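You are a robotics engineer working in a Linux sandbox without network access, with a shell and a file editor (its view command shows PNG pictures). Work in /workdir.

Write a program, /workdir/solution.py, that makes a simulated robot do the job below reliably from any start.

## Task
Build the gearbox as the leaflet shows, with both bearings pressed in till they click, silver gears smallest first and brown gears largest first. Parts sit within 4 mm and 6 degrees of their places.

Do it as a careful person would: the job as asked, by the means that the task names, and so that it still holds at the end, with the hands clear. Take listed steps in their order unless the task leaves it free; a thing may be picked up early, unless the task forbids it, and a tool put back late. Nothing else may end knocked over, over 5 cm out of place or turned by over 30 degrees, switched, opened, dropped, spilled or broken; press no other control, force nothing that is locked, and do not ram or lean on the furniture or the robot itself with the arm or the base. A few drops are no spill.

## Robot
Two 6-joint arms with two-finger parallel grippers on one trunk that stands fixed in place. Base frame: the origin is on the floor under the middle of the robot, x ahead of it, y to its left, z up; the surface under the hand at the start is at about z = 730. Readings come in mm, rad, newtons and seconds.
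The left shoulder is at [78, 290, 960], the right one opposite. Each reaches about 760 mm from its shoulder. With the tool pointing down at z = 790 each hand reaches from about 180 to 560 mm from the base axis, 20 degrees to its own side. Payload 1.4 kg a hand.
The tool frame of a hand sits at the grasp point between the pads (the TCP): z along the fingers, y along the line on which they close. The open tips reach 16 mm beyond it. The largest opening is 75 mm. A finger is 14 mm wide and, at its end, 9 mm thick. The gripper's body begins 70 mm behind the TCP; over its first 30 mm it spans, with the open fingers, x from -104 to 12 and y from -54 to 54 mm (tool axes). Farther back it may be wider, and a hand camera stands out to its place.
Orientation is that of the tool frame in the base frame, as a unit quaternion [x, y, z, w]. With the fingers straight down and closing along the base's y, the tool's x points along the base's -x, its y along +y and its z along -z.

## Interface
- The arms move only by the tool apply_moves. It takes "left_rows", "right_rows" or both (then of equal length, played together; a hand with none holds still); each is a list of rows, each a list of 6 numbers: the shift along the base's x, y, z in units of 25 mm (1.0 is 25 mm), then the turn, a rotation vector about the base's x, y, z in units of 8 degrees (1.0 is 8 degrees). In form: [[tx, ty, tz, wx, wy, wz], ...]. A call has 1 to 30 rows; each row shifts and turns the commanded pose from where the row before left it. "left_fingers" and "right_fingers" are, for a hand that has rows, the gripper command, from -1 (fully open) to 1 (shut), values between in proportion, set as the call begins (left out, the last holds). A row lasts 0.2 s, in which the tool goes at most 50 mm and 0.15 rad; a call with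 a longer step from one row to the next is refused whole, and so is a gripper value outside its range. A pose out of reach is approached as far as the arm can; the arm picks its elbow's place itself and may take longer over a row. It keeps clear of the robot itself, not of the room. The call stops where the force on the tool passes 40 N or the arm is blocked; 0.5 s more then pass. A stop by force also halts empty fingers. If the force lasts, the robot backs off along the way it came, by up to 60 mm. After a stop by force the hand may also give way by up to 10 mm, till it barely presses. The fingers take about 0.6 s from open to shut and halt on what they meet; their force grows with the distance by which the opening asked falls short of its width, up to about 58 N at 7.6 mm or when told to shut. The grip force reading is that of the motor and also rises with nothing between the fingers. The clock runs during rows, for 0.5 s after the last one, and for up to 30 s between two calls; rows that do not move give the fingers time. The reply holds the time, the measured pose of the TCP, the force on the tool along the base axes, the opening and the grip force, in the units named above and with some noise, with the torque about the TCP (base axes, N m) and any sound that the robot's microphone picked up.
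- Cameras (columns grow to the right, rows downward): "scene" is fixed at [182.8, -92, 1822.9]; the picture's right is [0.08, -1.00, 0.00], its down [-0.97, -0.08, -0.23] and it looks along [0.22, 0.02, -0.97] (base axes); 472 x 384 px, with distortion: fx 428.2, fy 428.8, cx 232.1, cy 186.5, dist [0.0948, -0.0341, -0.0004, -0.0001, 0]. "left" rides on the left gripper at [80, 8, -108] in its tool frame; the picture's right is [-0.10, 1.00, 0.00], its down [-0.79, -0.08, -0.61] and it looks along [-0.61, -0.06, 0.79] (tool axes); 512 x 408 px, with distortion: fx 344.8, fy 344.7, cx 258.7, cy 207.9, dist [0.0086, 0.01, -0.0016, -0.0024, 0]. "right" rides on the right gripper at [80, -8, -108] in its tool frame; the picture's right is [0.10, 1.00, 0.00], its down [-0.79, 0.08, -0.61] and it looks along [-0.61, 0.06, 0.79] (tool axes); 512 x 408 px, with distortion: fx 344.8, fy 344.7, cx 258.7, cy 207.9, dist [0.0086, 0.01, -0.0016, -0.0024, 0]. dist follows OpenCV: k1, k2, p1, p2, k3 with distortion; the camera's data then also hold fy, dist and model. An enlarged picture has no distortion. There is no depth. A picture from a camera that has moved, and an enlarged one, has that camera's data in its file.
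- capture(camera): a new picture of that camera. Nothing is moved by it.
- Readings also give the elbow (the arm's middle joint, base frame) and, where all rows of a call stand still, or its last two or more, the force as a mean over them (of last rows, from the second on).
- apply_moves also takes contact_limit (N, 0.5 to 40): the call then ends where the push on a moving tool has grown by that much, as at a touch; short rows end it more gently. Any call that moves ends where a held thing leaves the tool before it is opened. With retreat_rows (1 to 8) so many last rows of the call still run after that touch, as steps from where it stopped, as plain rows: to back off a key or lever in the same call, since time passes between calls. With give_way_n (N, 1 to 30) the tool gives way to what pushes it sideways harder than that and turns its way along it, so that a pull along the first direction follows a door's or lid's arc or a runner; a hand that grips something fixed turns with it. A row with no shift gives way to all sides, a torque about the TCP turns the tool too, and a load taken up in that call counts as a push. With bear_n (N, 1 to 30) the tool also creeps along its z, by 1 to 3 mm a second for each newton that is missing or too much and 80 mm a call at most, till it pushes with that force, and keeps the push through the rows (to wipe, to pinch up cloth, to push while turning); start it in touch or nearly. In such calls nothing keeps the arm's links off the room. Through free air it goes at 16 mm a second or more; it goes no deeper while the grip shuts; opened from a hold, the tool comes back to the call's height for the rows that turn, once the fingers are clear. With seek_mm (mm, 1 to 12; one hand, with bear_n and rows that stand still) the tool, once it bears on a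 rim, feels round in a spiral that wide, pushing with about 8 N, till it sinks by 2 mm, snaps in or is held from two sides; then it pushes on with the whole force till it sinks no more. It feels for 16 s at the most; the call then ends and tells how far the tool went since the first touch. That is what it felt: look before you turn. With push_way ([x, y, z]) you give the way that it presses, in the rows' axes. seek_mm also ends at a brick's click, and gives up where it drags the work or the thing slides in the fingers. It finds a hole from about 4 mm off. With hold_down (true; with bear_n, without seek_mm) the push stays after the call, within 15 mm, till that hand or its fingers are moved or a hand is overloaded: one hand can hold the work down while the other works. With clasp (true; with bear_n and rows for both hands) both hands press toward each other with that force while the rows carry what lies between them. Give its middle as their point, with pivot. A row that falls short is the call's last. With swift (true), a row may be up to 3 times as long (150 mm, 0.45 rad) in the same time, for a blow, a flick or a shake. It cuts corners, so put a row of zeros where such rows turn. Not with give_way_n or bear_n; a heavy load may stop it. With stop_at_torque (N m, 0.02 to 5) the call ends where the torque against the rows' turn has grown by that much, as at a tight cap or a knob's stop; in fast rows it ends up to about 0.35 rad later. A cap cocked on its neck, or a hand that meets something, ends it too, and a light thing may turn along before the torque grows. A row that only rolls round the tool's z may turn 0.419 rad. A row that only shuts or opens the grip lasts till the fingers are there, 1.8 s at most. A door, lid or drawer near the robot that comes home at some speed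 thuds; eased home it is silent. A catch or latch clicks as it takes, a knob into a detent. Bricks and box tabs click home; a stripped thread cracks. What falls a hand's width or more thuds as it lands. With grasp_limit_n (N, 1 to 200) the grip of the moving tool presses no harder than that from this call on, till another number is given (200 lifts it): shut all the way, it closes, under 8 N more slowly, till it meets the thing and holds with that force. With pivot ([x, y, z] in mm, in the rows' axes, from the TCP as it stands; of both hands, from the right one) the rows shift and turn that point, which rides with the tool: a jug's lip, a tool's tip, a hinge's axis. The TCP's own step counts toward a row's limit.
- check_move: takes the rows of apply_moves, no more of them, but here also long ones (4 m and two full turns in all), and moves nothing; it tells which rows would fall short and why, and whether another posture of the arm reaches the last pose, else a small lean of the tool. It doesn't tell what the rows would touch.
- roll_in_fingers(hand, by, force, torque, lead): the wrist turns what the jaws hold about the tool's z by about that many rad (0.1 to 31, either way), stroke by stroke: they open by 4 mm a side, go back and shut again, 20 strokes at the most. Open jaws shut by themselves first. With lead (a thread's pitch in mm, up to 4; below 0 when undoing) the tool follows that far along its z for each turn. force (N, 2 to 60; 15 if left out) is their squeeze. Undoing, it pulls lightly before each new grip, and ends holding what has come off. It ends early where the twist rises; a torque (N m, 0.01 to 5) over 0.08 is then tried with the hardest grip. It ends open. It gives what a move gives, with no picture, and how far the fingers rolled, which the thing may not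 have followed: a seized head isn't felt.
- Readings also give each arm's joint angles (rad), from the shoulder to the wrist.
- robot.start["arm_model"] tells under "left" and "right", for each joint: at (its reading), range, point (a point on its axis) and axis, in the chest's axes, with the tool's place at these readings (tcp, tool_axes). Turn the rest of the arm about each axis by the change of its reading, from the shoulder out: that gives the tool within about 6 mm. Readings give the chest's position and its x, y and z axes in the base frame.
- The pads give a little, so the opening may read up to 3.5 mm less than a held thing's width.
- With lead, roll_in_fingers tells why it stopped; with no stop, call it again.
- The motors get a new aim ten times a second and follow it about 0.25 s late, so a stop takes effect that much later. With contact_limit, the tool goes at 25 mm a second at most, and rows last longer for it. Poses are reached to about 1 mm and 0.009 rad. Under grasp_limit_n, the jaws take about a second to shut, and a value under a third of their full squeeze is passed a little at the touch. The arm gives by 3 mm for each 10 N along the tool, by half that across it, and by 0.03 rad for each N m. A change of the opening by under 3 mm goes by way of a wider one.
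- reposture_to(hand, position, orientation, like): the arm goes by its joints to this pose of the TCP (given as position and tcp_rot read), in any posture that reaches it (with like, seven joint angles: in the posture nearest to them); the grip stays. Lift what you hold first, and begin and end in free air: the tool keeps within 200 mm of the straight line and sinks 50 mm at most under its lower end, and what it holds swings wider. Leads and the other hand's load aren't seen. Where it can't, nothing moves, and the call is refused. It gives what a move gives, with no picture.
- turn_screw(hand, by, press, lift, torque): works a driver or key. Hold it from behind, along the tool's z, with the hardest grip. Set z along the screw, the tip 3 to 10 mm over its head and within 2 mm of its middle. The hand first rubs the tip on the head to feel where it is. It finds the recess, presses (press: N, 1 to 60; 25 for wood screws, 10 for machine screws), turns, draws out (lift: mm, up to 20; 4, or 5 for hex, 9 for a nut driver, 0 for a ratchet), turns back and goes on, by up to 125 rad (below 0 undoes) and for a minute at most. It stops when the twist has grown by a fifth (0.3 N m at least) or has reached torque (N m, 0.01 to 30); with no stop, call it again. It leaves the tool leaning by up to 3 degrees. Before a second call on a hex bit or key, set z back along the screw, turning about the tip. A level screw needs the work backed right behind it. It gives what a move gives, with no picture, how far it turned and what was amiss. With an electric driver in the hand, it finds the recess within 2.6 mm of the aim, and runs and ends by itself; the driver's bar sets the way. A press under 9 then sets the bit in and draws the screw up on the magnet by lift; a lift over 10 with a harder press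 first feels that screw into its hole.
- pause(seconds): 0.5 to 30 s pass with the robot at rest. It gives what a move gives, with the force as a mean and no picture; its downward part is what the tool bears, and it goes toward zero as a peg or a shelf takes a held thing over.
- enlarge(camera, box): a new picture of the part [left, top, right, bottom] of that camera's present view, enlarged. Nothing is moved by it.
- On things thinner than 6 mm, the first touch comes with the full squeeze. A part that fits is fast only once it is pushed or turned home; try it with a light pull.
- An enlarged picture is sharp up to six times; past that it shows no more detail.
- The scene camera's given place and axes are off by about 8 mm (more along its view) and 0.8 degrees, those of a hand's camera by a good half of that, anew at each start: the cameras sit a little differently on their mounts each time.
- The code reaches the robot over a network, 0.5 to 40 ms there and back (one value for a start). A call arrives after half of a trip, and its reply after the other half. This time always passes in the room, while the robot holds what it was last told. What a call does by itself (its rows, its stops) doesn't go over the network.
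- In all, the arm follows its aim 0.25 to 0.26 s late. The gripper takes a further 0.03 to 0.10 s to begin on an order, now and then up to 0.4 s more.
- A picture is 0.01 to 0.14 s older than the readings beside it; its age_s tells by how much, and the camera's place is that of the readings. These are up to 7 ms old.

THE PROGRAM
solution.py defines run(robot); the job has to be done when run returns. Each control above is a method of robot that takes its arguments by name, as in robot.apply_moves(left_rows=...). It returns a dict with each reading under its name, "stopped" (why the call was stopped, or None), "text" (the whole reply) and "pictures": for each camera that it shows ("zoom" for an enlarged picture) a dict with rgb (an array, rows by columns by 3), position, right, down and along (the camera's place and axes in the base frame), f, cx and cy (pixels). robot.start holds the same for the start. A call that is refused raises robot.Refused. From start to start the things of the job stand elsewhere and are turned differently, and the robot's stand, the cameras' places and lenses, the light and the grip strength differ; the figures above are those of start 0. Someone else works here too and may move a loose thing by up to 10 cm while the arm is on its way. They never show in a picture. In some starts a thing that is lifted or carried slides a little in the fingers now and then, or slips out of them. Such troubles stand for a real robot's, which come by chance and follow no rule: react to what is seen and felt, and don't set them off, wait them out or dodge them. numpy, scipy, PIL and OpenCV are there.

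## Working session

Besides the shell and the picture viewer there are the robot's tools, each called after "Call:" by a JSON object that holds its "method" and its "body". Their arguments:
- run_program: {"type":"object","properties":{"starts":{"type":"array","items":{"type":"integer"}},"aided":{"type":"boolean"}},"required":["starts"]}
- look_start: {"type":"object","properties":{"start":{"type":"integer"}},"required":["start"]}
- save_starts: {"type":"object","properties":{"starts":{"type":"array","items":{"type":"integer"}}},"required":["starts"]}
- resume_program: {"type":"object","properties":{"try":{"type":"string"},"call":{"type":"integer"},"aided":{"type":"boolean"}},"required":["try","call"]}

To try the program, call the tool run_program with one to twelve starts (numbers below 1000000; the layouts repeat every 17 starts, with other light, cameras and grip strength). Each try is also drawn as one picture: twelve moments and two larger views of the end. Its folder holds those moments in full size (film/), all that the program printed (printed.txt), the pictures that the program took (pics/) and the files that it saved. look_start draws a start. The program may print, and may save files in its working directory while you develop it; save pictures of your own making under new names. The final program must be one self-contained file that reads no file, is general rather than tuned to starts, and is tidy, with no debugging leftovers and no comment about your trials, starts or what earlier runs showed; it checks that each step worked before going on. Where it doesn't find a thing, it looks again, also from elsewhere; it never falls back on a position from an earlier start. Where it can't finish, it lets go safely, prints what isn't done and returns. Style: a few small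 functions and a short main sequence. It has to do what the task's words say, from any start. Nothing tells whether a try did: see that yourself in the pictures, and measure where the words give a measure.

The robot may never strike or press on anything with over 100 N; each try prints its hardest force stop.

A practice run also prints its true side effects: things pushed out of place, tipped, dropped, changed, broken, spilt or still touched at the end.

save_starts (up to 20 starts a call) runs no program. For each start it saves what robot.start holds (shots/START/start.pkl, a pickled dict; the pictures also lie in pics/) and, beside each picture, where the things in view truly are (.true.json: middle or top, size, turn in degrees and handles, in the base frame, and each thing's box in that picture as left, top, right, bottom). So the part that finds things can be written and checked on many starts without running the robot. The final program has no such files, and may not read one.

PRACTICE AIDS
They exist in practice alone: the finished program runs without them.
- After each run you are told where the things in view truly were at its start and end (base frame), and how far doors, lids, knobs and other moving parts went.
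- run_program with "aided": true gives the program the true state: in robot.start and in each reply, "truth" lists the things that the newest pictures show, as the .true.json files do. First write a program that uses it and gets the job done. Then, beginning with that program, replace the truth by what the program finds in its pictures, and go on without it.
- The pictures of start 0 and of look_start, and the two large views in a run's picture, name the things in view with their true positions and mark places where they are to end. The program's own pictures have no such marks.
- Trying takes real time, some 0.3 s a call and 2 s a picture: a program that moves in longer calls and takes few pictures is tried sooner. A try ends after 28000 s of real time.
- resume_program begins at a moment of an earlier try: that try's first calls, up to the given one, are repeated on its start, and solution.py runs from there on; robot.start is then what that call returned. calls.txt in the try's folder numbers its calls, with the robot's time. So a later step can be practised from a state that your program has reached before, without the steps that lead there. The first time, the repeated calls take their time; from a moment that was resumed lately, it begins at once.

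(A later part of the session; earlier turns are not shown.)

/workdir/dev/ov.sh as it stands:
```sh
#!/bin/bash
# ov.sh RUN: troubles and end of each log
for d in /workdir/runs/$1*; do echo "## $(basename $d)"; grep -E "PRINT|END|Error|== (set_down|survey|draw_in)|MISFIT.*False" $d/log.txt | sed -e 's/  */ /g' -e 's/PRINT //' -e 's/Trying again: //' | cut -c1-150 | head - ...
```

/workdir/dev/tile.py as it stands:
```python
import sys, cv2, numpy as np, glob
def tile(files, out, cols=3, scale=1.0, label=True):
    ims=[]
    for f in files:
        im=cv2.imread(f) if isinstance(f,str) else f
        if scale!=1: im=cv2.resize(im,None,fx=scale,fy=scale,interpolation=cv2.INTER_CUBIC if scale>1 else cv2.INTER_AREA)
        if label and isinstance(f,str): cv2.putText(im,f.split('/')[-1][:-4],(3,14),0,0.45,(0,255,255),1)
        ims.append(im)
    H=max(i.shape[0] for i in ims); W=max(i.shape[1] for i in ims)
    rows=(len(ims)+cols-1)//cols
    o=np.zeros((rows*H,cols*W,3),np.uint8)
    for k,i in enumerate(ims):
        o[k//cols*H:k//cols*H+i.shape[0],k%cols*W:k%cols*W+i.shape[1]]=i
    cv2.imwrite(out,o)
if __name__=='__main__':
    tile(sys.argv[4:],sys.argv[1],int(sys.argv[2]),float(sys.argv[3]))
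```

```bash
cd /workdir; cat src/g_skills.py; cat dev/lv.py
```

```text
# ---------------------------------------------------------------- handling a part

def steer(arm, aim, points, tolerance, tries=5):
    """Looks and moves in turn till these points of the tool are over those of the pose that aim gives.
    Tells how far off it ends."""
    for done in range(tries + 1):
        goal = aim()
        shifts, angle = carry(goal, points) - carry(arm.tool, points), angle_between(goal, arm.tool)
        off = max(norm(shifts[:, :2], axis=1).max(), abs(shifts[:, 2].mean()) - 2.5, angle / 1.5)
        if off < tolerance * (1 + 0.15 * done) or done == tries:
            return off
        arm.nudge(goal, exact=True)


def load_points(arm):
    """Points on the hand and on what it holds, in the tool frame."""
    return np.vstack([hand_points(arm.opening)] + arm.held_lumps(np.eye(4)))


def rise_clear(arm):
    """Goes straight up as far as the arm easily can, then back to a safe height."""
    points = load_points(arm)
    lack = SAFE - carry(arm.tool, points)[:, 2].min()
    if lack > 8:
        heights = np.linspace(np.clip(lack - 70, 0, 22), lack, 20)
        arm.move(raised(arm.tool, heights[arm.strain(raised(arm.tool, heights)) < 0.7].max(initial=heights[0])), 0.3)
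        arm.travel(aloft(arm, arm.tool, points), 0.6)


def come_over(bench, arm, goal, rise):
    """Travels to the safe height over the goal."""
    if not bench.use(arm).travel(aloft(arm, raised(goal, rise), load_points(arm)), 0.6 if arm.held else 1.0):
        raise Setback(f"the {arm.name} arm did not get where it was sent")


def look_over(bench, arm, part):
    """Brings the map up to date round the part, which may have been moved."""
    face = (turn("z", -heading(part.place - arm.base)) @ part.pose)[:3, 2]
    steep = part.shade > 0 and tilt_of(part.pose) > 35
    bench.face(arm, part.place, 230, steep * np.clip(heading(-face), -80, 80), steep * 25)
    if norm(part.place - bench.housing.place) < 190:
        bench.sight_housing(arm, 15)
    if not bench.track(arm, part, 18):
        raise Lost(part)
    view = bench.look(arm, part, 90)
    view.hide(arm.lumps() + part.lumps())
    bench.scan(arm, view, [other for other in bench.parts if other is not part and not other.fitted], -0.1)
    if part.pose is None:
        raise Lost(part)
    bench.note_clutter(view, part.place, part.size + 70)
    bench.clear_round(part)


def reach_for(bench, arm, part, hold, play):
    """Steers the open fingers down to their hold on the part."""
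    like, rise = part.pose, part.rise(part.pose)

    def aim(height, slack=5):
        if arm.sees(part, part.pose) and not bench.track(arm, part, slack):
            if height and arm.sees(part, part.pose, -0.05) and len(part.tried) < 3:
                raise Lost(part)
        return raised(part.turned_like(part.pose, like) @ hold, height)

    arm.nudge(raised(like @ hold, rise + 16), exact=True)
    arm.nudge(aim(rise, 10), exact=True)
    if steer(arm, lambda: aim(rise), TIPS, play / 7) > 5:
        raise Setback(f"the hand did not get over the {part.name}")
    miss = (part.turned_like(part.pose, like) @ hold - arm.tool)[:3, 3]
    for grace in (0, 0, part.spare, part.spare + 1):
        arm.nudge(pose(miss) @ arm.tool)
        miss = (aim(0) - arm.tool)[:3, 3]
        if abs(miss[2]) < max(part.leeway, grace + 1) and norm(miss[:2]) < 3 + grace / 2:
            return
        if arm.bears and miss[2] < -part.spare - 3:
            break
        miss *= 0.8
    raise Setback(f"the fingers did not get down round the {part.name}")


def draw_in(bench, part):
    """Drags a part that lies too far out a little closer. The open hand lies on its side, one fingertip in the bore."""
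    arm = bench.nearest_arm(part.place)
    out = unit((part.place - arm.base) * (1, 1, 0))
    grips = np.array([turn("z", heading(out)) @ turn("y", -pitch) @ turn("z", 90 * side) @ DOWN
                      @ pose((0, -39 * side, -16)) for pitch in range(30, 66, 2) for side in (1, -1)])

    def aim(height):
        return pose(carry(part.pose, (0, 0, part.height + height)) + 2 * out)

    costs = effort(arm, Relief(bench, part), aim(-5) @ grips, 70, 20) + tilt_of(grips @ DOWN) / 3
    grip = grips[costs.argmin()]
    come_over(bench, arm, aim(0) @ grip, 20)
    arm.open(75)
    for height in (36, 12, 12):
        arm.nudge(aim(height) @ grip, exact=True)
        bench.track(arm, part, 6)
    arm.touch_down((aim(-4) @ grip)[2, 3])
    arm.send([np.r_[-2 * out, 0, 0, 0]] * 20, bear_n=2, push_way=[0, 0, -1])
    part.pose = pose(-20 * out) @ part.pose
    rise_clear(arm)


def pick(bench, part):
    """Takes the part and lifts it."""
    arm = plan_pick(bench, part)[1]
    look_over(bench, arm, part)
    cost, arm, hold, play = plan_pick(bench, part)
    far = min(norm((part.place - arm.base)[:2]) for arm in bench.arms) > 640
    flat_ring = isinstance(part, (Gear, Bearing)) and tilt_of(part.pose) < 15
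    if far and flat_ring and (cost > HOPELESS or arm.strain(part.pose @ hold) > 0.7):
        return draw_in(bench, part)
    part.tried.append(part.pose @ hold)
    if cost > HOPELESS or len(part.tried) % 5 == 0:
        part.forget()
        raise Setback(f"the {part.name} can't be taken as it seems to lie")
    come_over(bench, arm, part.pose @ hold, part.rise(part.pose))
    arm.open(part.width + play)
    reach_for(bench, arm, part, hold, play)
    arm.shut(part)
    part.tried.pop()
    rise_clear(arm)


def check_hold(arm):
    """Finds how the part sits in the fingers, unless it is out of view or a shaft that points away from the camera.
    Tells whether all is well."""
    part = arm.held
    end_on = isinstance(part, Shaft) and -65 < part.measure(inv(arm.grip))[0] < 0
    if end_on or not arm.sees(part, arm.tool @ arm.grip):
        return True
    view = arm.look(np.vstack(arm.held_lumps(arm.tool)), 200)
    view.hide([])
    for slack in (4, 15, 25):
        expected = arm.tool @ arm.grip
        score, seen = view.follow(part, expected, slack)
        if view.believes(part, score + 0.13, seen):
            arm.grip = inv(arm.tool) @ part.steadied(seen, expected)
            return True
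    return False


def gauged(bench, arm, goal):
    """Hands the goal back once the housing has shown where the tool truly is."""
    if not any(bench.sight_housing(arm, slack) for slack in (4, 12, 20)):
        raise Setback("lost sight of the housing")
    return goal


def lower(bench, arm, part, seated, width):
    """Lowers the part from over its seat, feeling round for it if need be. Tells whether it is caught there."""
    def miss():
        goal = gauged(bench, arm, seated)
        return (carry(arm.tool @ arm.grip, part.guides) - carry(goal @ arm.grip, part.guides)).mean(0)

    height = part.lowered if isinstance(part, Gear) else -6
    arm.nudge(raised(arm.tool, seated[2, 3] + height - arm.tool[2, 3]), limit=13)
    offset = miss()
    if isinstance(part, Bearing) or offset[2] > part.caught:
        arm.bear_down(15, seek_mm=width)
        offset = miss()
    return offset[2] < part.caught and norm(offset[:2]) < (2.2 if isinstance(part, Bearing) else 5)


def place(bench, arm, part, like):
    """Takes the held part to its seat, and lets go once it is caught there."""
    def over_seat(height):
        return raised(part.turned_like(bench.seat(part), like) @ inv(arm.grip), height)

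    come_over(bench, arm, over_seat(0), part.entry)
    arm.nudge(over_seat(part.entry + (4 if bench.sight_housing(arm, 10) else 14)), exact=True)
    for width in (6, 9, 9):
        check_hold(arm)
        if steer(arm, lambda: gauged(bench, arm, over_seat(part.entry)), carry(arm.grip, part.guides), 0.9, 6) > 4:
            continue
        if lower(bench, arm, part, over_seat(0), width):
            arm.open(part.width + 8)
            part.placed = True
            return rise_clear(arm)
        arm.move(raised(arm.tool, (over_seat(part.entry + 8) - arm.tool)[2, 3]), 0.2)
    for below in bench.stack(part.seat[1, 3])[-1:]:
        below.fitted, below.placed = False, True
    raise Setback(f"the {part.name} did not go in")


def set_down(bench, arm):
    """Puts the held part on a free spot of the table."""
    part = arm.held
    plans = [plan_spot(bench, arm, part, laid) for laid in part.lays(part.measure(inv(arm.grip))[0])]
    cost, goal = min(plans, key=lambda plan: plan[0])
    if cost > HOPELESS:
        raise Setback(f"there is no room to set the {part.name} down")
    cv2.fillConvexPoly(bench.clutter, footprint(np.vstack(arm.held_lumps(goal))), 1)
    come_over(bench, arm, goal, 30)
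    arm.nudge(raised(goal, 28))
    arm.nudge(raised(goal, 14), exact=True)
    arm.touch_down(goal[2, 3])
    if (arm.tool - goal)[2, 3] > 16:
        raise Setback(f"the {part.name} did not get down to the table")
    arm.open(part.width + 14)
    if part.odd_tilt(part.pose) > 22:
        part.forget()
    rise_clear(arm)


def deliver(bench, arm, part):
    """Takes the held part to its seat or, if its turn has not come or the hold is no good, to the table."""
    if not arm.spoilt:
        arm.spoilt, part.in_the_way = True, False
        if not check_hold(arm):
            raise Setback(f"can't tell how the {part.name} sits in the fingers")
        if not all(other.fitted for other in bench.parts[:bench.parts.index(part)]):
            return set_down(bench, arm)
        cost, seats = seat_effort(bench, arm, Relief(bench, part), part, inv(arm.grip)[None])
        if cost[0] < part.detour + 8:
            return place(bench, arm, part, seats[0])
    part.detour = min(2 * part.detour, 60)
    set_down(bench, arm)


def press(bench, arm, part, force):
    """Pushes on a bearing with both fingertips, one of them on its high side, or on the top of its shaft."""
    opening = 1.3 * part.radius if isinstance(part, Bearing) else 0
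    tools = bench.seat(part) @ part.holds(part.height + part.depth).reshape(-1, 4, 4)
    cost = effort(arm, Relief(bench, part), raised(tools, 1), opening, 10) + (tilt_of(tools @ DOWN) / 10) ** 2
    cost += angle_between(tools, arm.tool) / 30 + 60 * abs(tools[:, :2, 0] @ part.pose[:2, 2])
    goal = raised(tools[cost.argmin()], 14)
    come_over(bench, arm, goal, 0)
    arm.open(opening)
    arm.nudge(goal, exact=True)
    steer(arm, lambda: gauged(bench, arm, goal), TIPS, 1.5)
    clicks = arm.clicks
    arm.nudge(raised(arm.tool, -24), limit=12)
    if arm.clicks <= clicks:
        arm.bear_down(force)
    rise_clear(arm)


def inspect(bench, part):
    """Looks how the part lies in the housing, if need be from several sides. Tells how far off it is."""
    arm, offs = bench.busy, []
    for swing in (None, 0, 40, -40):
        if swing is not None:
            bench.face(arm, part.place, 230, swing)
        if bench.sight_housing(arm, 10) and (bench.track(arm, part, 8) or bench.track(arm, part, 20)):
            offs.append(bench.off_seat(part))
            if offs[-1] < 1 or offs[-1] > 1.6 or len(offs) == 2:
                return offs[-1]
    raise Lost(part)


def make_fast(bench, part):
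    """Sees that the part sits, and presses the bearings till each has clicked, this part's first."""
    off = inspect(bench, part)
    if off < 4 and bench.loose():
        y = part.seat[1, 3] or bench.parts[0].seat[1, 3]
        for force in (20, 30):
            for pressed in bench.stack(y)[:2][-1:] + bench.stack(-y)[:2][-1:]:
                if bench.loose():
                    press(bench, bench.busy, pressed, force)
        off = inspect(bench, part)
    part.fitted = off < 1 and not (isinstance(part, Bearing) and bench.loose() and part.steps < 12)
    part.placed = False


def recover(bench, part, setback):
    """Takes note of a part that has gone, and brings the hand to a safe height."""
    for _ in range(3):
        print(f"Trying again: {setback}.")
        if isinstance(setback, Lost):
            part.forget()
        try:
            bench.busy.rest(1.0)
            return rise_clear(bench.busy)
        except Setback as further:
            setback = further
    raise GiveUp(f"the {bench.busy.name} arm is stuck")


def shut_in(bench, part):
    """Whether the part could be taken now, but hardly once the gearbox has grown."""
    if part.pose is None or norm(part.place - bench.housing.place) > 220:
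        return False
    later = plan_pick(bench, part, later=True)[0]
    return later > 25 and later > plan_pick(bench, part)[0] + 3


def work_on(bench, part):
    """Does what the part needs next."""
    part.steps += 1
    if part.steps > 36:
        raise GiveUp(f"the {part.name} could not be brought to its place")
    try:
        if bench.busy.held:
            deliver(bench, bench.busy, part)
        elif part.pose is None:
            bench.find_again(part)
        elif part.placed:
            make_fast(bench, part)
        else:
            pick(bench, part)
    except Setback as setback:
        recover(bench, part, setback)


def withdraw(bench):
    """Sets down what a hand still holds, and takes both hands out of the way."""
    for arm in bench.arms:
        for _ in range(3):
            try:
                rise_clear(arm)
                if arm.held:
                    set_down(bench, arm)
                arm.park()
                break
            except (Setback, GiveUp, arm.robot.Refused) as setback:
                print(f"The {arm.name} hand is not yet out of the way, as {setback}.")


def build(bench):
    """Finds the housing and the parts, notes which must be moved early, and fits one after the other."""
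    for arm in bench.arms:
        bench.find_housing(arm)
    bench.survey(bench.parts, least=12)
    for part in bench.parts[3:]:
        part.in_the_way = shut_in(bench, part)
    while part := bench.next_part():
        work_on(bench, part)


def run(robot):
    bench = Bench(robot)
    try:
        build(bench)
        print("The gearbox is built" + (", but a bearing would not click." if bench.loose() else "."))
    except (GiveUp, Setback, robot.Refused) as reason:
        missing = ", ".join(part.name for part in bench.parts if not part.fitted)
        print(f"Stopped, as {reason}. Not built in: {missing}.")
    finally:
        withdraw(bench)
from lib import *
import os
run=sorted(glob.glob('/workdir/runs/'+sys.argv[1]+'*'))[-1]; P={p.name:p for p in leaflet_parts()+[Housing()]}; ims=[]
args=[a for a in sys.argv[2:] if '=' not in a]; opt=dict(a.split('=') for a in sys.argv[2:] if '=' in a); S=float(opt.get('z',1))
for n in args:
    raw=n.endswith('r'); n=n.rstrip('r')
    v=unpack(pickle.load(open(f'{run}/v/{n}.pkl','rb'))); im=draw(v,None,None,S); tag=n
    if os.path.exists(f'{run}/v/{n}.fit') and not raw:
        name,T,T0,sc,slack,sh=pickle.load(open(f'{run}/v/{n}.fit','rb')); draw(v,P[name],T,S,(0,255,0),im); tag+=f' {name} {sc:.2f}'
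        v.shown=np.unpackbits(sh)[:v.shown.size].reshape(v.shown.shape); shade(v,im)
    cv2.putText(im,tag,(3,14),0,.5,(0,255,255),1); ims.append(im)
tile(ims,'/workdir/dev/t.png',int(opt.get('c',3)),float(opt.get('s',1)))
```

View /workdir/runs/043_start110/film.png

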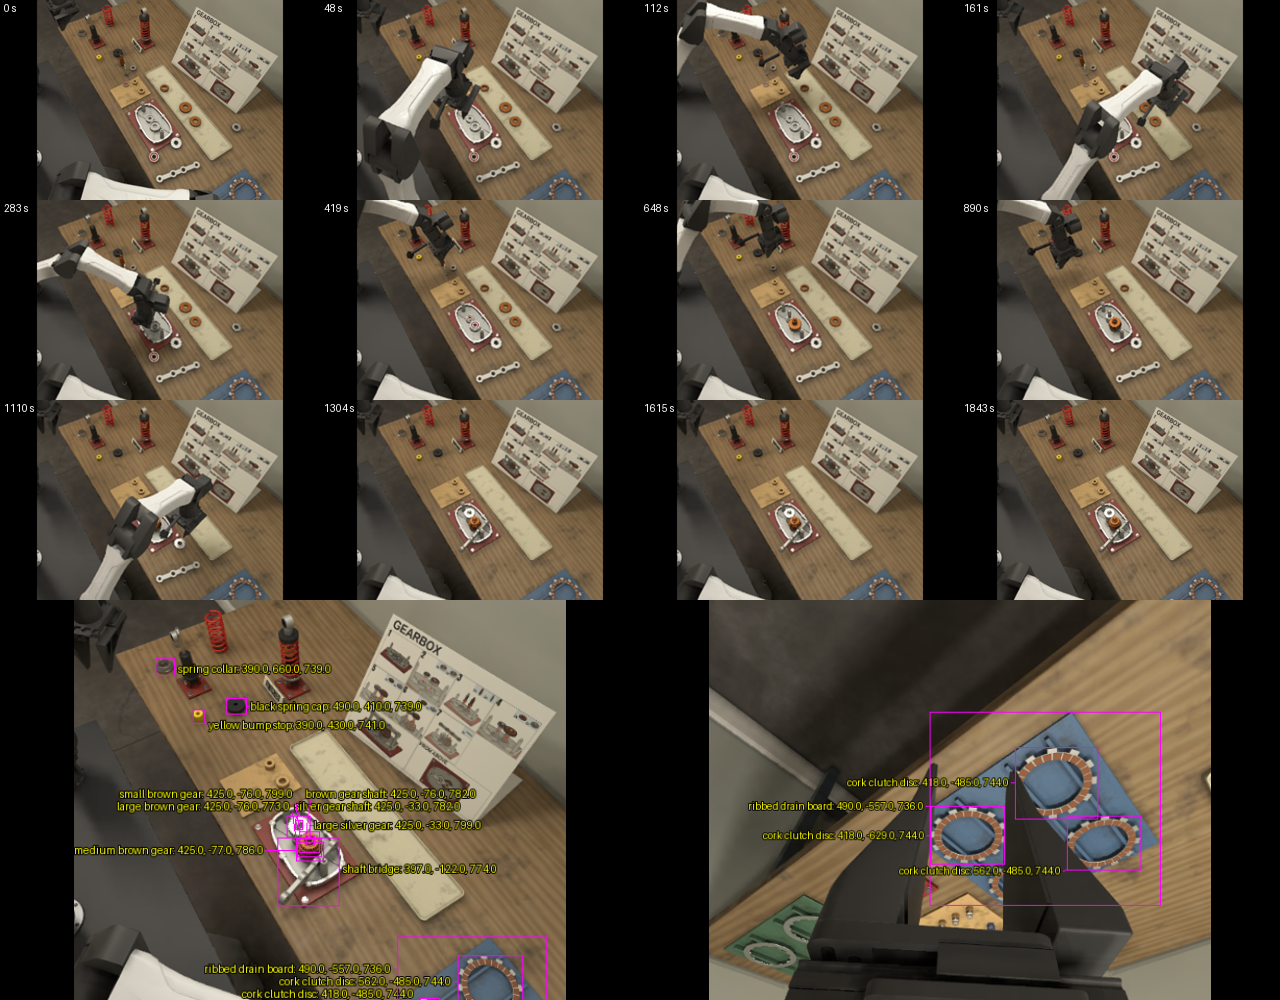

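```bash
cd /workdir/dev; python3 lv.py 043_start110 251 252r 253r 254r 255r 256r 257r 258r 259r c=3 s=0.9; ./ov.sh 043 | cut -c1-200
```

```text
## 043_start103
 67.1 == survey
 337.0 the large bearing is not where it should be.
 337.0 == survey
 621.5 the large brown gear is not where it should be.
 628.5 == survey
1081.0 The gearbox is built.
1089.4 END real 1993 cpu 250 calls 603 fitted 11 clicks 2 housing [ 359.4 -115.4 730. ]
## 043_start104
 67.4 == survey
 215.5 the large silver gear is not where it should be.
 224.8 == survey
 289.0 the large silver gear is not where it should be.
 296.9 == survey
 384.1 == set_down right calls 177
 993.7 the medium silver gear is not where it should be.
 999.7 == survey
1186.2 MISFIT small brown gear False [ 0.6 -0. 10. ] 21.6
1391.3 The gearbox is built.
1399.4 END real 2352 cpu 356 calls 717 fitted 11 clicks 2 housing [318.3 92.4 730. ]
## 043_start106
 63.3 == survey
 220.1 == set_down right calls 115
 409.1 the small bearing did not go in.
 415.2 == set_down left calls 202
 885.8 the small silver gear is not where it should be.
 890.3 == survey
 916.6 the small silver gear is not where it should be.
 923.4 == survey
1160.1 the small brown gear is not where it should be.
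1163.7 == survey
1376.9 The gearbox is built.
1384.5 END real 2332 cpu 295 calls 775 fitted 11 clicks 2 housing [335.9 20.7 730. ]
## 043_start107
 68.2 == survey
 434.6 the fingers did not get down round the silver shaft.
 476.5 the fingers did not get down round the silver shaft.
 519.4 == set_down right calls 273
 599.1 == set_down right calls 307
1198.5 == set_down right calls 658
1299.5 The gearbox is built.
1308.2 END real 2276 cpu 298 calls 714 fitted 11 clicks 2 housing [333.8 -76.3 730. ]
## 043_start110
 69.6 == survey
 809.0 == set_down right calls 444
1028.3 the large silver gear is not where it should be.
1028.3 == survey
1079.8 the large silver gear is not where it should be.
1079.8 == survey
1207.7 the bridge is not where it should be.
1207.7 == survey
1835.1 Stopped, as the bridge was not found. Not built in: bridge.
1843.0 END real 2835 cpu 572 calls 833 fitted 10 clicks 2 housing [420.2 -37. 730. ]
## 043_start112
 67.8 == survey
 518.0 == set_down right calls 266
1072.8 The gearbox is built.
1081.2 END real 1970 cpu 239 calls 589 fitted 11 clicks 2 housing [ 313.5 -120.9 730. ]
## 043_start114
 71.8 == survey
 426.7 the fingers did not get down round the silver shaft.
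 670.2 the small silver gear is not where it should be.
 675.8 == survey
 717.2 == set_down right calls 384
1161.2 The gearbox is built.
1170.0 END real 2023 cpu 255 calls 632 fitted 11 clicks 2 housing [377.1 2.8 730. ]
## 043_start115
 65.0 == survey
 474.8 == set_down left calls 271
 763.2 the medium brown gear is not where it should be.
 763.2 == survey
 900.0 == set_down right calls 490
1185.2 The gearbox is built.
1194.0 END real 2096 cpu 278 calls 665 fitted 11 clicks 2 housing [428. -63.3 730. ]
## 043_start116
 70.5 == survey
 228.8 == set_down left calls 120
 316.3 == set_down right calls 164
 593.8 == set_down right calls 301
 829.5 the large brown gear is not where it should be.
 833.6 == survey
1138.3 the small brown gear is not where it should be.
1138.3 == survey
1323.2 The gearbox is built.
1331.1 END real 2251 cpu 288 calls 715 fitted 11 clicks 2 housing [309.6 -58.2 730. ]
## 043_start127
 63.1 == survey
 756.7 == set_down right calls 415
1079.5 The gearbox is built.
1087.3 END real 1930 cpu 227 calls 599 fitted 11 clicks 2 housing [421.2 -36.2 730. ]
## 043_start128
 69.3 == survey
 335.5 the large bearing is not where it should be.
 339.8 == survey
1028.7 the bridge is not where it should be.
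1032.6 == survey
1099.4 The gearbox is built.
1107.2 END real 1959 cpu 246 calls 613 fitted 11 clicks 2 housing [377.2 -56.4 730. ]
## 043_start144
 64.2 == survey
 792.4 == set_down right calls 439
1089.9 The gearbox is built.
1098.2 END real 1966 cpu 234 calls 605 fitted 11 clicks 2 housing [421.7 -37.9 730. ]
```

View /workdir/dev/t.png

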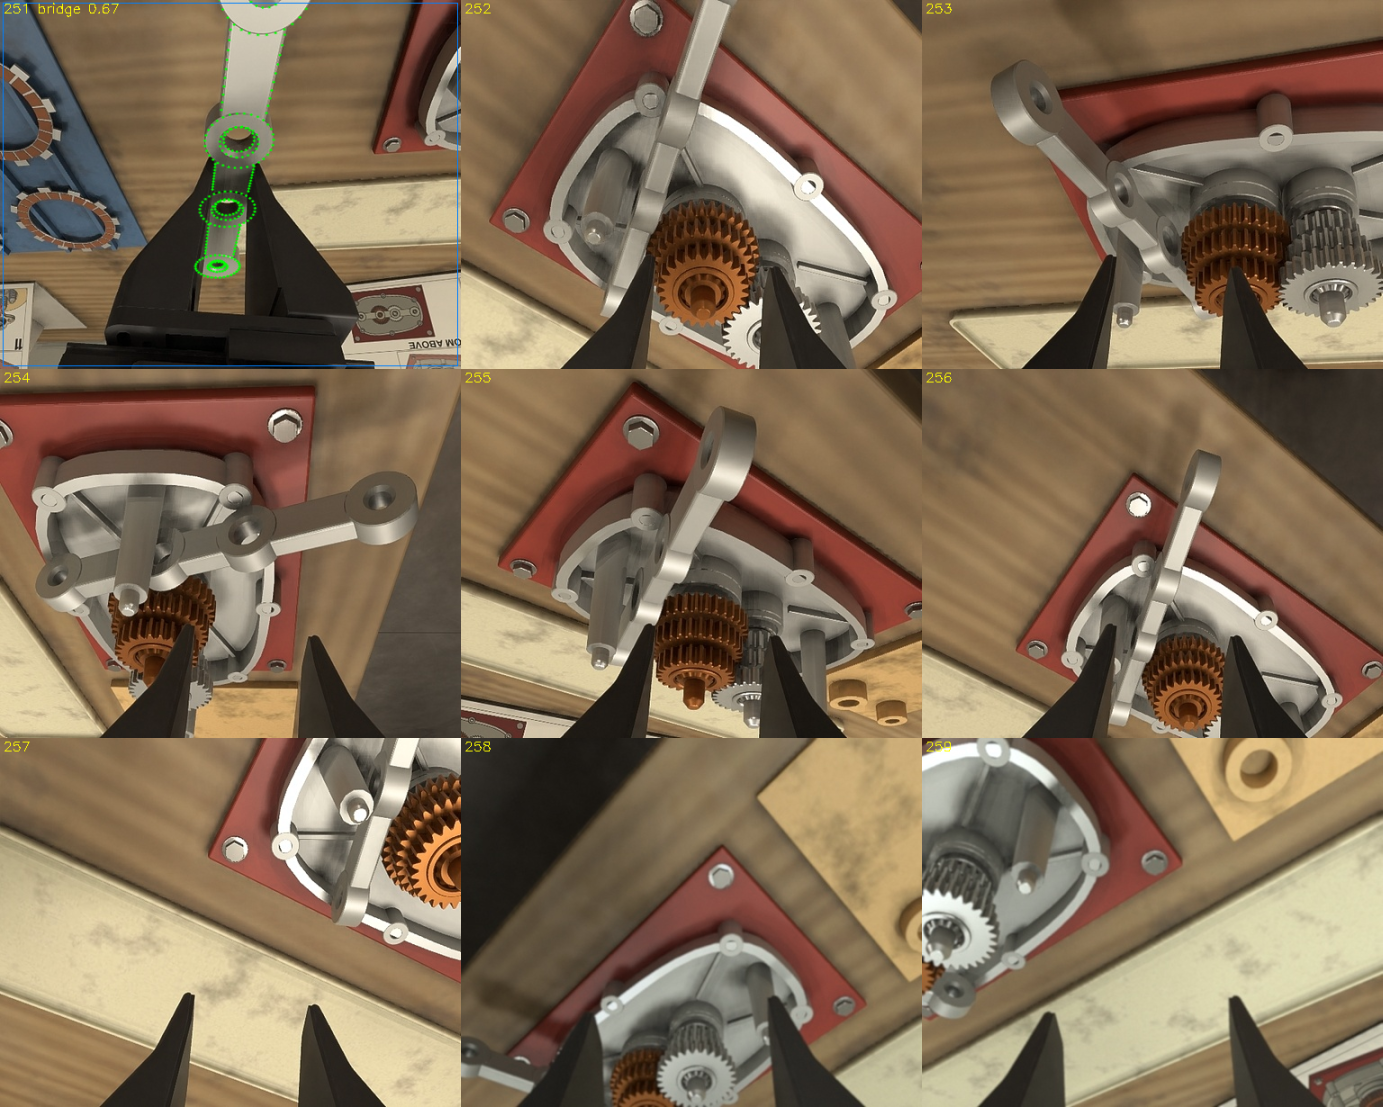

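```bash
cd /workdir/dev; cat d9.py; cat lib.py; cat x_log.py
```

```text
from lib import *
from multiprocessing import Pool
new=Shaft.overall
def one(c):
    run,n=c; e=pickle.load(open(f'/workdir/runs/{run}/v/{n}.pkl','rb')); v=unpack(e)
    th=leaflet_parts()[2]; th.last_place=np.zeros(3); s=f'{run} {n}'
    for fn in(Thing.overall,new):
        Shaft.overall=fn; F=v.search(th,floors=(0,10,30))
        s+='\n    '+' | '.join('%.2f %s t%.0f'%(sc,carry(T,th.middle).round(),tilt_of(T)) for sc,T in F[:3])+' n=%d'%len(F)
    return s
def hold(n):
    run='/workdir/runs/042_start128'; v=unpack(pickle.load(open(f'{run}/v/{n}.pkl','rb'))); v.hide([]); th=leaflet_parts()[2]
    T0=pickle.load(open(f'{run}/v/86.fit','rb'))[2]; e0=pickle.load(open(f'{run}/v/86.pkl','rb')); e=pickle.load(open(f'{run}/v/{n}.pkl','rb'))
    T0=e['tool']@inv(e0['tool'])@T0
    for sl in(4,15,15,25,25):
        sc,T=v.follow(th,T0,sl); print(n,sl,'%.2f'%sc,carry(T,th.middle)-carry(T0,th.middle),'%.0f'%tilt_of(inv(T0)@T))
if __name__=='__main__':
    for n in(86,88,95): hold(n)
    with Pool(2) as p:
        for s in p.map(one,[('042_start110',n) for n in(98,135,143,145,147,154,163,165)]+[('042_start128',n) for n in(114,125,127,136,146,153,174,188)]): print(s)
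import glob, json, pickle, sys, time
src=''.join(open(f).read() for f in sorted(glob.glob('/workdir/src/[a-y]_*.py')))
exec(compile(src,'/workdir/dev/all.py','exec')); open('/workdir/dev/all.py','w').write(src)
from tile import tile
np.set_printoptions(precision=2,suppress=True,linewidth=200)
cv2.setNumThreads(1)
def camT(p):
    T=np.eye(4); T[:3,:3]=Rotation.from_matrix(np.c_[p['right'],p['down'],p['along']]).as_matrix(); T[:3,3]=p['position']; return T
def loadpic(f):
    p=json.load(open(f[:-4]+'.json')); p['rgb']=cv2.imread(f)[:,:,::-1].copy(); return p
def draw(view,thing,T,s=1,col=(0,255,0),im=None):
    if im is None: im=cv2.resize(view.rgb[:,:,::-1],None,fx=s,fy=s,interpolation=cv2.INTER_CUBIC)
    if thing is None: return im
    T=thing.facing(T,view.eye); c=view.cosines(thing,T[None]); E=np.vstack([e[thing.visible(g,c)[0]>0] for g,e in enumerate(thing.outline)])
    for u in (view.pixels(carry(T,E[:,:3]))+.5)*s-.5:
        if np.abs(u).max()<1e4: cv2.circle(im,(int(u[0]*16),int(u[1]*16)),12,col,-1,cv2.LINE_AA,4)
    return im
def short(n): return n.replace('red-sealed ','').replace('gear shaft','shaft').replace('shaft bridge','bridge')
def unpack(e,w=None):
    v=View(dict(rgb=cv2.imdecode(e['jpg'],1),f=e['f'],cx=e['cx'],cy=e['cy']),e['camera']); v.hide([carry(e['tool'],l) for l in hand_lumps(e['w'])[:6]]); return v
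def shade(v,im):
    s=im.shape[1]/v.shown.shape[1]; c=cv2.findContours((v.shown>0).astype(np.uint8),cv2.RETR_LIST,cv2.CHAIN_APPROX_SIMPLE)[0]
    return cv2.drawContours(im,[(k*s).astype(int) for k in c],-1,(255,128,0),1)
def truth(layout):
    T={}
    for f in glob.glob(f'/workdir/shots/{layout%17}/pics/*.true.json'):
        d=json.load(open(f)); d=d if isinstance(d,list) else d.get('things',d)
        for t in d: T[short(t['name'])]=t
    return T
# ---- development logging (not part of the final program)
import pickle as _pk, time as _t, os as _os, builtins as _b, traceback as _tb
cv2.setNumThreads(1); np.set_printoptions(precision=1,suppress=True,linewidth=200)
_out=open('log.txt','w'); _os.makedirs('v',exist_ok=True); _S=dict(n=0,t=0,calls=0,bench=None)
def _log(*a): _b.print('%6.1f'%_S['t'],*a,file=_out,flush=True)
def print(*a): _log('PRINT',*a)
def _wrap(owner,name,before=None,after=None):
    f=owner[name] if isinstance(owner,dict) else getattr(owner,name)
    def g(*a,**k):
        if before: before(*a,**k)
        r=f(*a,**k)
        if after: after(r,*a,**k)
        return r
    owner.__setitem__(name,g) if isinstance(owner,dict) else setattr(owner,name,g)
def _look(v,arm,*a,**k):
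    _S['n']+=1; v.n=_S['n']
    _pk.dump(dict(jpg=cv2.imencode('.jpg',v.rgb,[1,95])[1],f=v.f,cx=v.lens[0,2],cy=v.lens[1,2],camera=v.camera,tool=arm.tool,w=arm.opening,h=arm.name),open('v/%d.pkl'%v.n,'wb'))
_wrap(Arm,'look',after=_look)
def _follow(r,v,th,placed,slack):
    _pk.dump((th.name,r[1],placed,r[0],slack,np.packbits(v.shown>0)),open('v/%d.fit'%v.n,'wb'))
    _log('  see#%d'%v.n,th.name,'%.2f'%r[0],'c%.1f'%v.colour_share(th,r[1][None])[0],carry(r[1],th.middle),'d',carry(r[1],th.middle)-carry(placed,th.middle),'tilt %.1f'%tilt_of(r[1]))
_wrap(View,'follow',after=_follow)
def _send(r,arm,rows,**o):
    p=arm.reply; _S['t']=p['time']; rows=np.array(rows,float); extra=[l for l in p['text'].split('\n') if not l.startswith(('time','left','right','chest','stopped','picture')) and ':' in l and 'head pan' not in l or 'seek' in l]
    _log(' ',arm.name[0],'rows',len(rows),rows.sum(0),o or '','->',arm.tool[:3,3],'F',np.array(p[arm.name+'_force']),'w',arm.opening,'s%.2f'%arm.strain(arm.tool),('STOP '+r.split(': ',1)[-1][:32]) if r else '',*extra)
def _noted(r,arm,reply):
    if 'heard' in reply['text']: _log('SOUND',reply['text'].partition('heard:')[2].partition('\n')[0],'clicks',arm.clicks)
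_wrap(Arm,'note',after=_noted)
_wrap(Arm,'send',after=_send)
_G=globals()
def _plan(r,bench,part,*a,**k):
    T=part.pose@r[2]; _log(' plan',part.name,'cost %.1f'%r[0],r[1].name,'slant %.0f'%np.degrees(np.arctan2(-r[2][2,0],-r[2][2,2])),'off %.0f'%part.measure(r[2])[1],'pitch %.0f'%(180-tilt_of(T)),'head %.0f'%heading(-T[:3,0]),'skew %.0f'%np.degrees(r[2][2,1]),'play',r[3],'at',part.place)
_wrap(_G,'plan_pick',after=_plan)
_wrap(_G,'steer',after=lambda r,*a,**k:_log(' steer off %.2f'%r))
_wrap(_G,'inspect',after=lambda r,b,p:_log(' MISFIT',p.name,r<1,p.place-carry(b.seat(p),p.middle),'%.1f'%tilt_of(p.pose)))
def _gauge(r,b,arm,*a):
    if arm.held and r:
        T=arm.tool@arm.grip; S=arm.held.turned_like(b.seat(arm.held),T); _log('   err',(carry(T,arm.held.guides)-carry(S,arm.held.guides)).ravel(),'tilt %.1f'%tilt_of(T))
_wrap(Bench,'sight_housing',after=_gauge)
_wrap(_G,'check_hold',after=lambda r,arm,*a:_log(' hold',arm.held.name,carry(arm.grip,(0,0,arm.held.grip_height)),'slant %.1f side %.1f'%(arm.held.measure(inv(arm.grip))[0],np.degrees(arm.grip[1,2])),'w',arm.opening))
for _n in('pick','place','press','set_down','draw_in','inspect','deliver','make_fast'):
    if _n in _G: _wrap(_G,_n,before=lambda *a,_n=_n,**k:_log('==',_n,*[x.name for x in a if hasattr(x,'name')],'calls',_S['calls']))
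_wrap(Bench,'survey',before=lambda *a,**k:_log('== survey'),after=lambda r,b,*a,**k:_log(' map','; '.join(f"{p.name} {None if p.pose is None else np.round(p.place).astype(int)} {p.score:.2f}" for p in b.parts if not p.fitted)))
_wrap(Bench,'__init__',after=lambda r,b,*a:_S.update(bench=b))
class _Counter:
    def __init__(s,r): s._r=r
    def __getattr__(s,n):
        f=getattr(s._r,n)
        if not callable(f) or isinstance(f,type): return f
        def g(*a,**k): _S['calls']+=1; r=f(*a,**k); _S['rt']=r.get('time',_S.get('rt')); return r
        return g
def _save(bench,*a,**k):
    th=lambda p:{k:v for k,v in p.__dict__.items() if k in('pose','score','last_place','placed','fitted','tried','detour','in_the_way','steps')}
    ar=lambda a:{k:(v.name if k=='held' and v else v) for k,v in a.__dict__.items() if k not in('robot','reply')}
    _os.makedirs('st',exist_ok=True)
    _pk.dump(dict(parts=[th(p) for p in bench.parts],housing=bench.housing.pose,arms=[ar(a) for a in bench.arms],busy=bench.busy.name,clutter=cv2.imencode('.png',(bench.clutter*255).astype(np.uint8))[1]),open('st/%d_%.1f.pkl'%(_S['calls'],_S['rt']),'wb'))
for _n in('pick','deliver','make_fast'): _wrap(_G,_n,before=_save)
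_binit=Bench.__init__
def _resume(b,robot):
    if robot.start['time']<1: return _binit(b,robot)
    import glob
    f=sorted(glob.glob('/workdir/runs/*_start%s*/st/*_%.1f.pkl'%(_os.getcwd().split('start')[-1].split('_')[0].split('/')[0] if 'start' in _os.getcwd() else '',robot.start['time'])))[-1]; D=_pk.load(open(f,'rb')); _log('RESUME',f); _S['resumed']=1
    b.housing,b.parts=Housing(),leaflet_parts(); b.housing.pose=D['housing']; b.arms=[]; b.clutter=cv2.imdecode(D['clutter'],0).astype(np.float32)/255
    for p,d in zip(b.parts,D['parts']): p.__dict__.update(d)
    for d in D['arms']:
        a=Arm.__new__(Arm); a.__dict__.update(d); a.robot=robot; a.clicks=d.get('clicks',OLD_CLICKS*(a.name=='left')); a.held={p.name:p for p in b.parts}.get(a.held); b.arms.append(a)
    r=robot.pause(seconds=.5); _S['calls']+=int(f.split('/')[-1].split('_')[0])
    for a in b.arms: a.note(r)
    b.busy=[a for a in b.arms if a.name==D['busy']][0]; _S['bench']=b; _fh,_sv=b.find_housing,b.survey
    b.find_housing=lambda arm:None; b.survey=lambda w,*a:None if w is b.parts else _sv(w,*a)
Bench.__init__=_resume
_work=work_on
def work_on(bench,part):
    _work(bench,part)
    if part.name==STOP_AFTER and part.fitted: raise GiveUp('dev stop')
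STOP_AFTER=None; OLD_CLICKS=0
_si=shut_in
def shut_in(b,p): return p.in_the_way if _S.get('resumed') else _si(b,p)
_run=run
def run(robot):
    t=_t.time()
    try: _run(_Counter(robot))
    except Exception: _log(_tb.format_exc()); _b.print('CRASH')
    b=_S['bench']; _b.print('fitted',sum(p.fitted for p in b.parts),'loose',b.loose()); _log('END real %.0f'%(_t.time()-t),'cpu %.0f'%_t.process_time(),'calls',_S['calls'],'fitted',sum(p.fitted for p in b.parts),'clicks',sum(a.clicks for a in b.arms),'housing',b.housing.pose[:3,3]); cv2.imwrite('clutter.png',(b.clutter*255).astype(np.uint8))
_wrap(View,"search",after=lambda r,v,th,*a,**k:r and getattr(th,"strayed",False) and _log("  find#%d"%v.n,th.name,' | '.join('%.2f %s t%.0f'%(s,carry(T,th.middle).round(),tilt_of(T)) for s,T in r[:3])))
def _hump(arm,target,pace=1.0,dip=0):
    st=arm.strain(arm.arc(target,dip,20))
    if dip or st.max()>max(st[0],st[-1],.55)+.05: _log('HUMP %.2f %.2f %.2f'%(st[0],st.max(),st[-1]),'dip',dip)
_wrap(Arm,'move',before=_hump)
```

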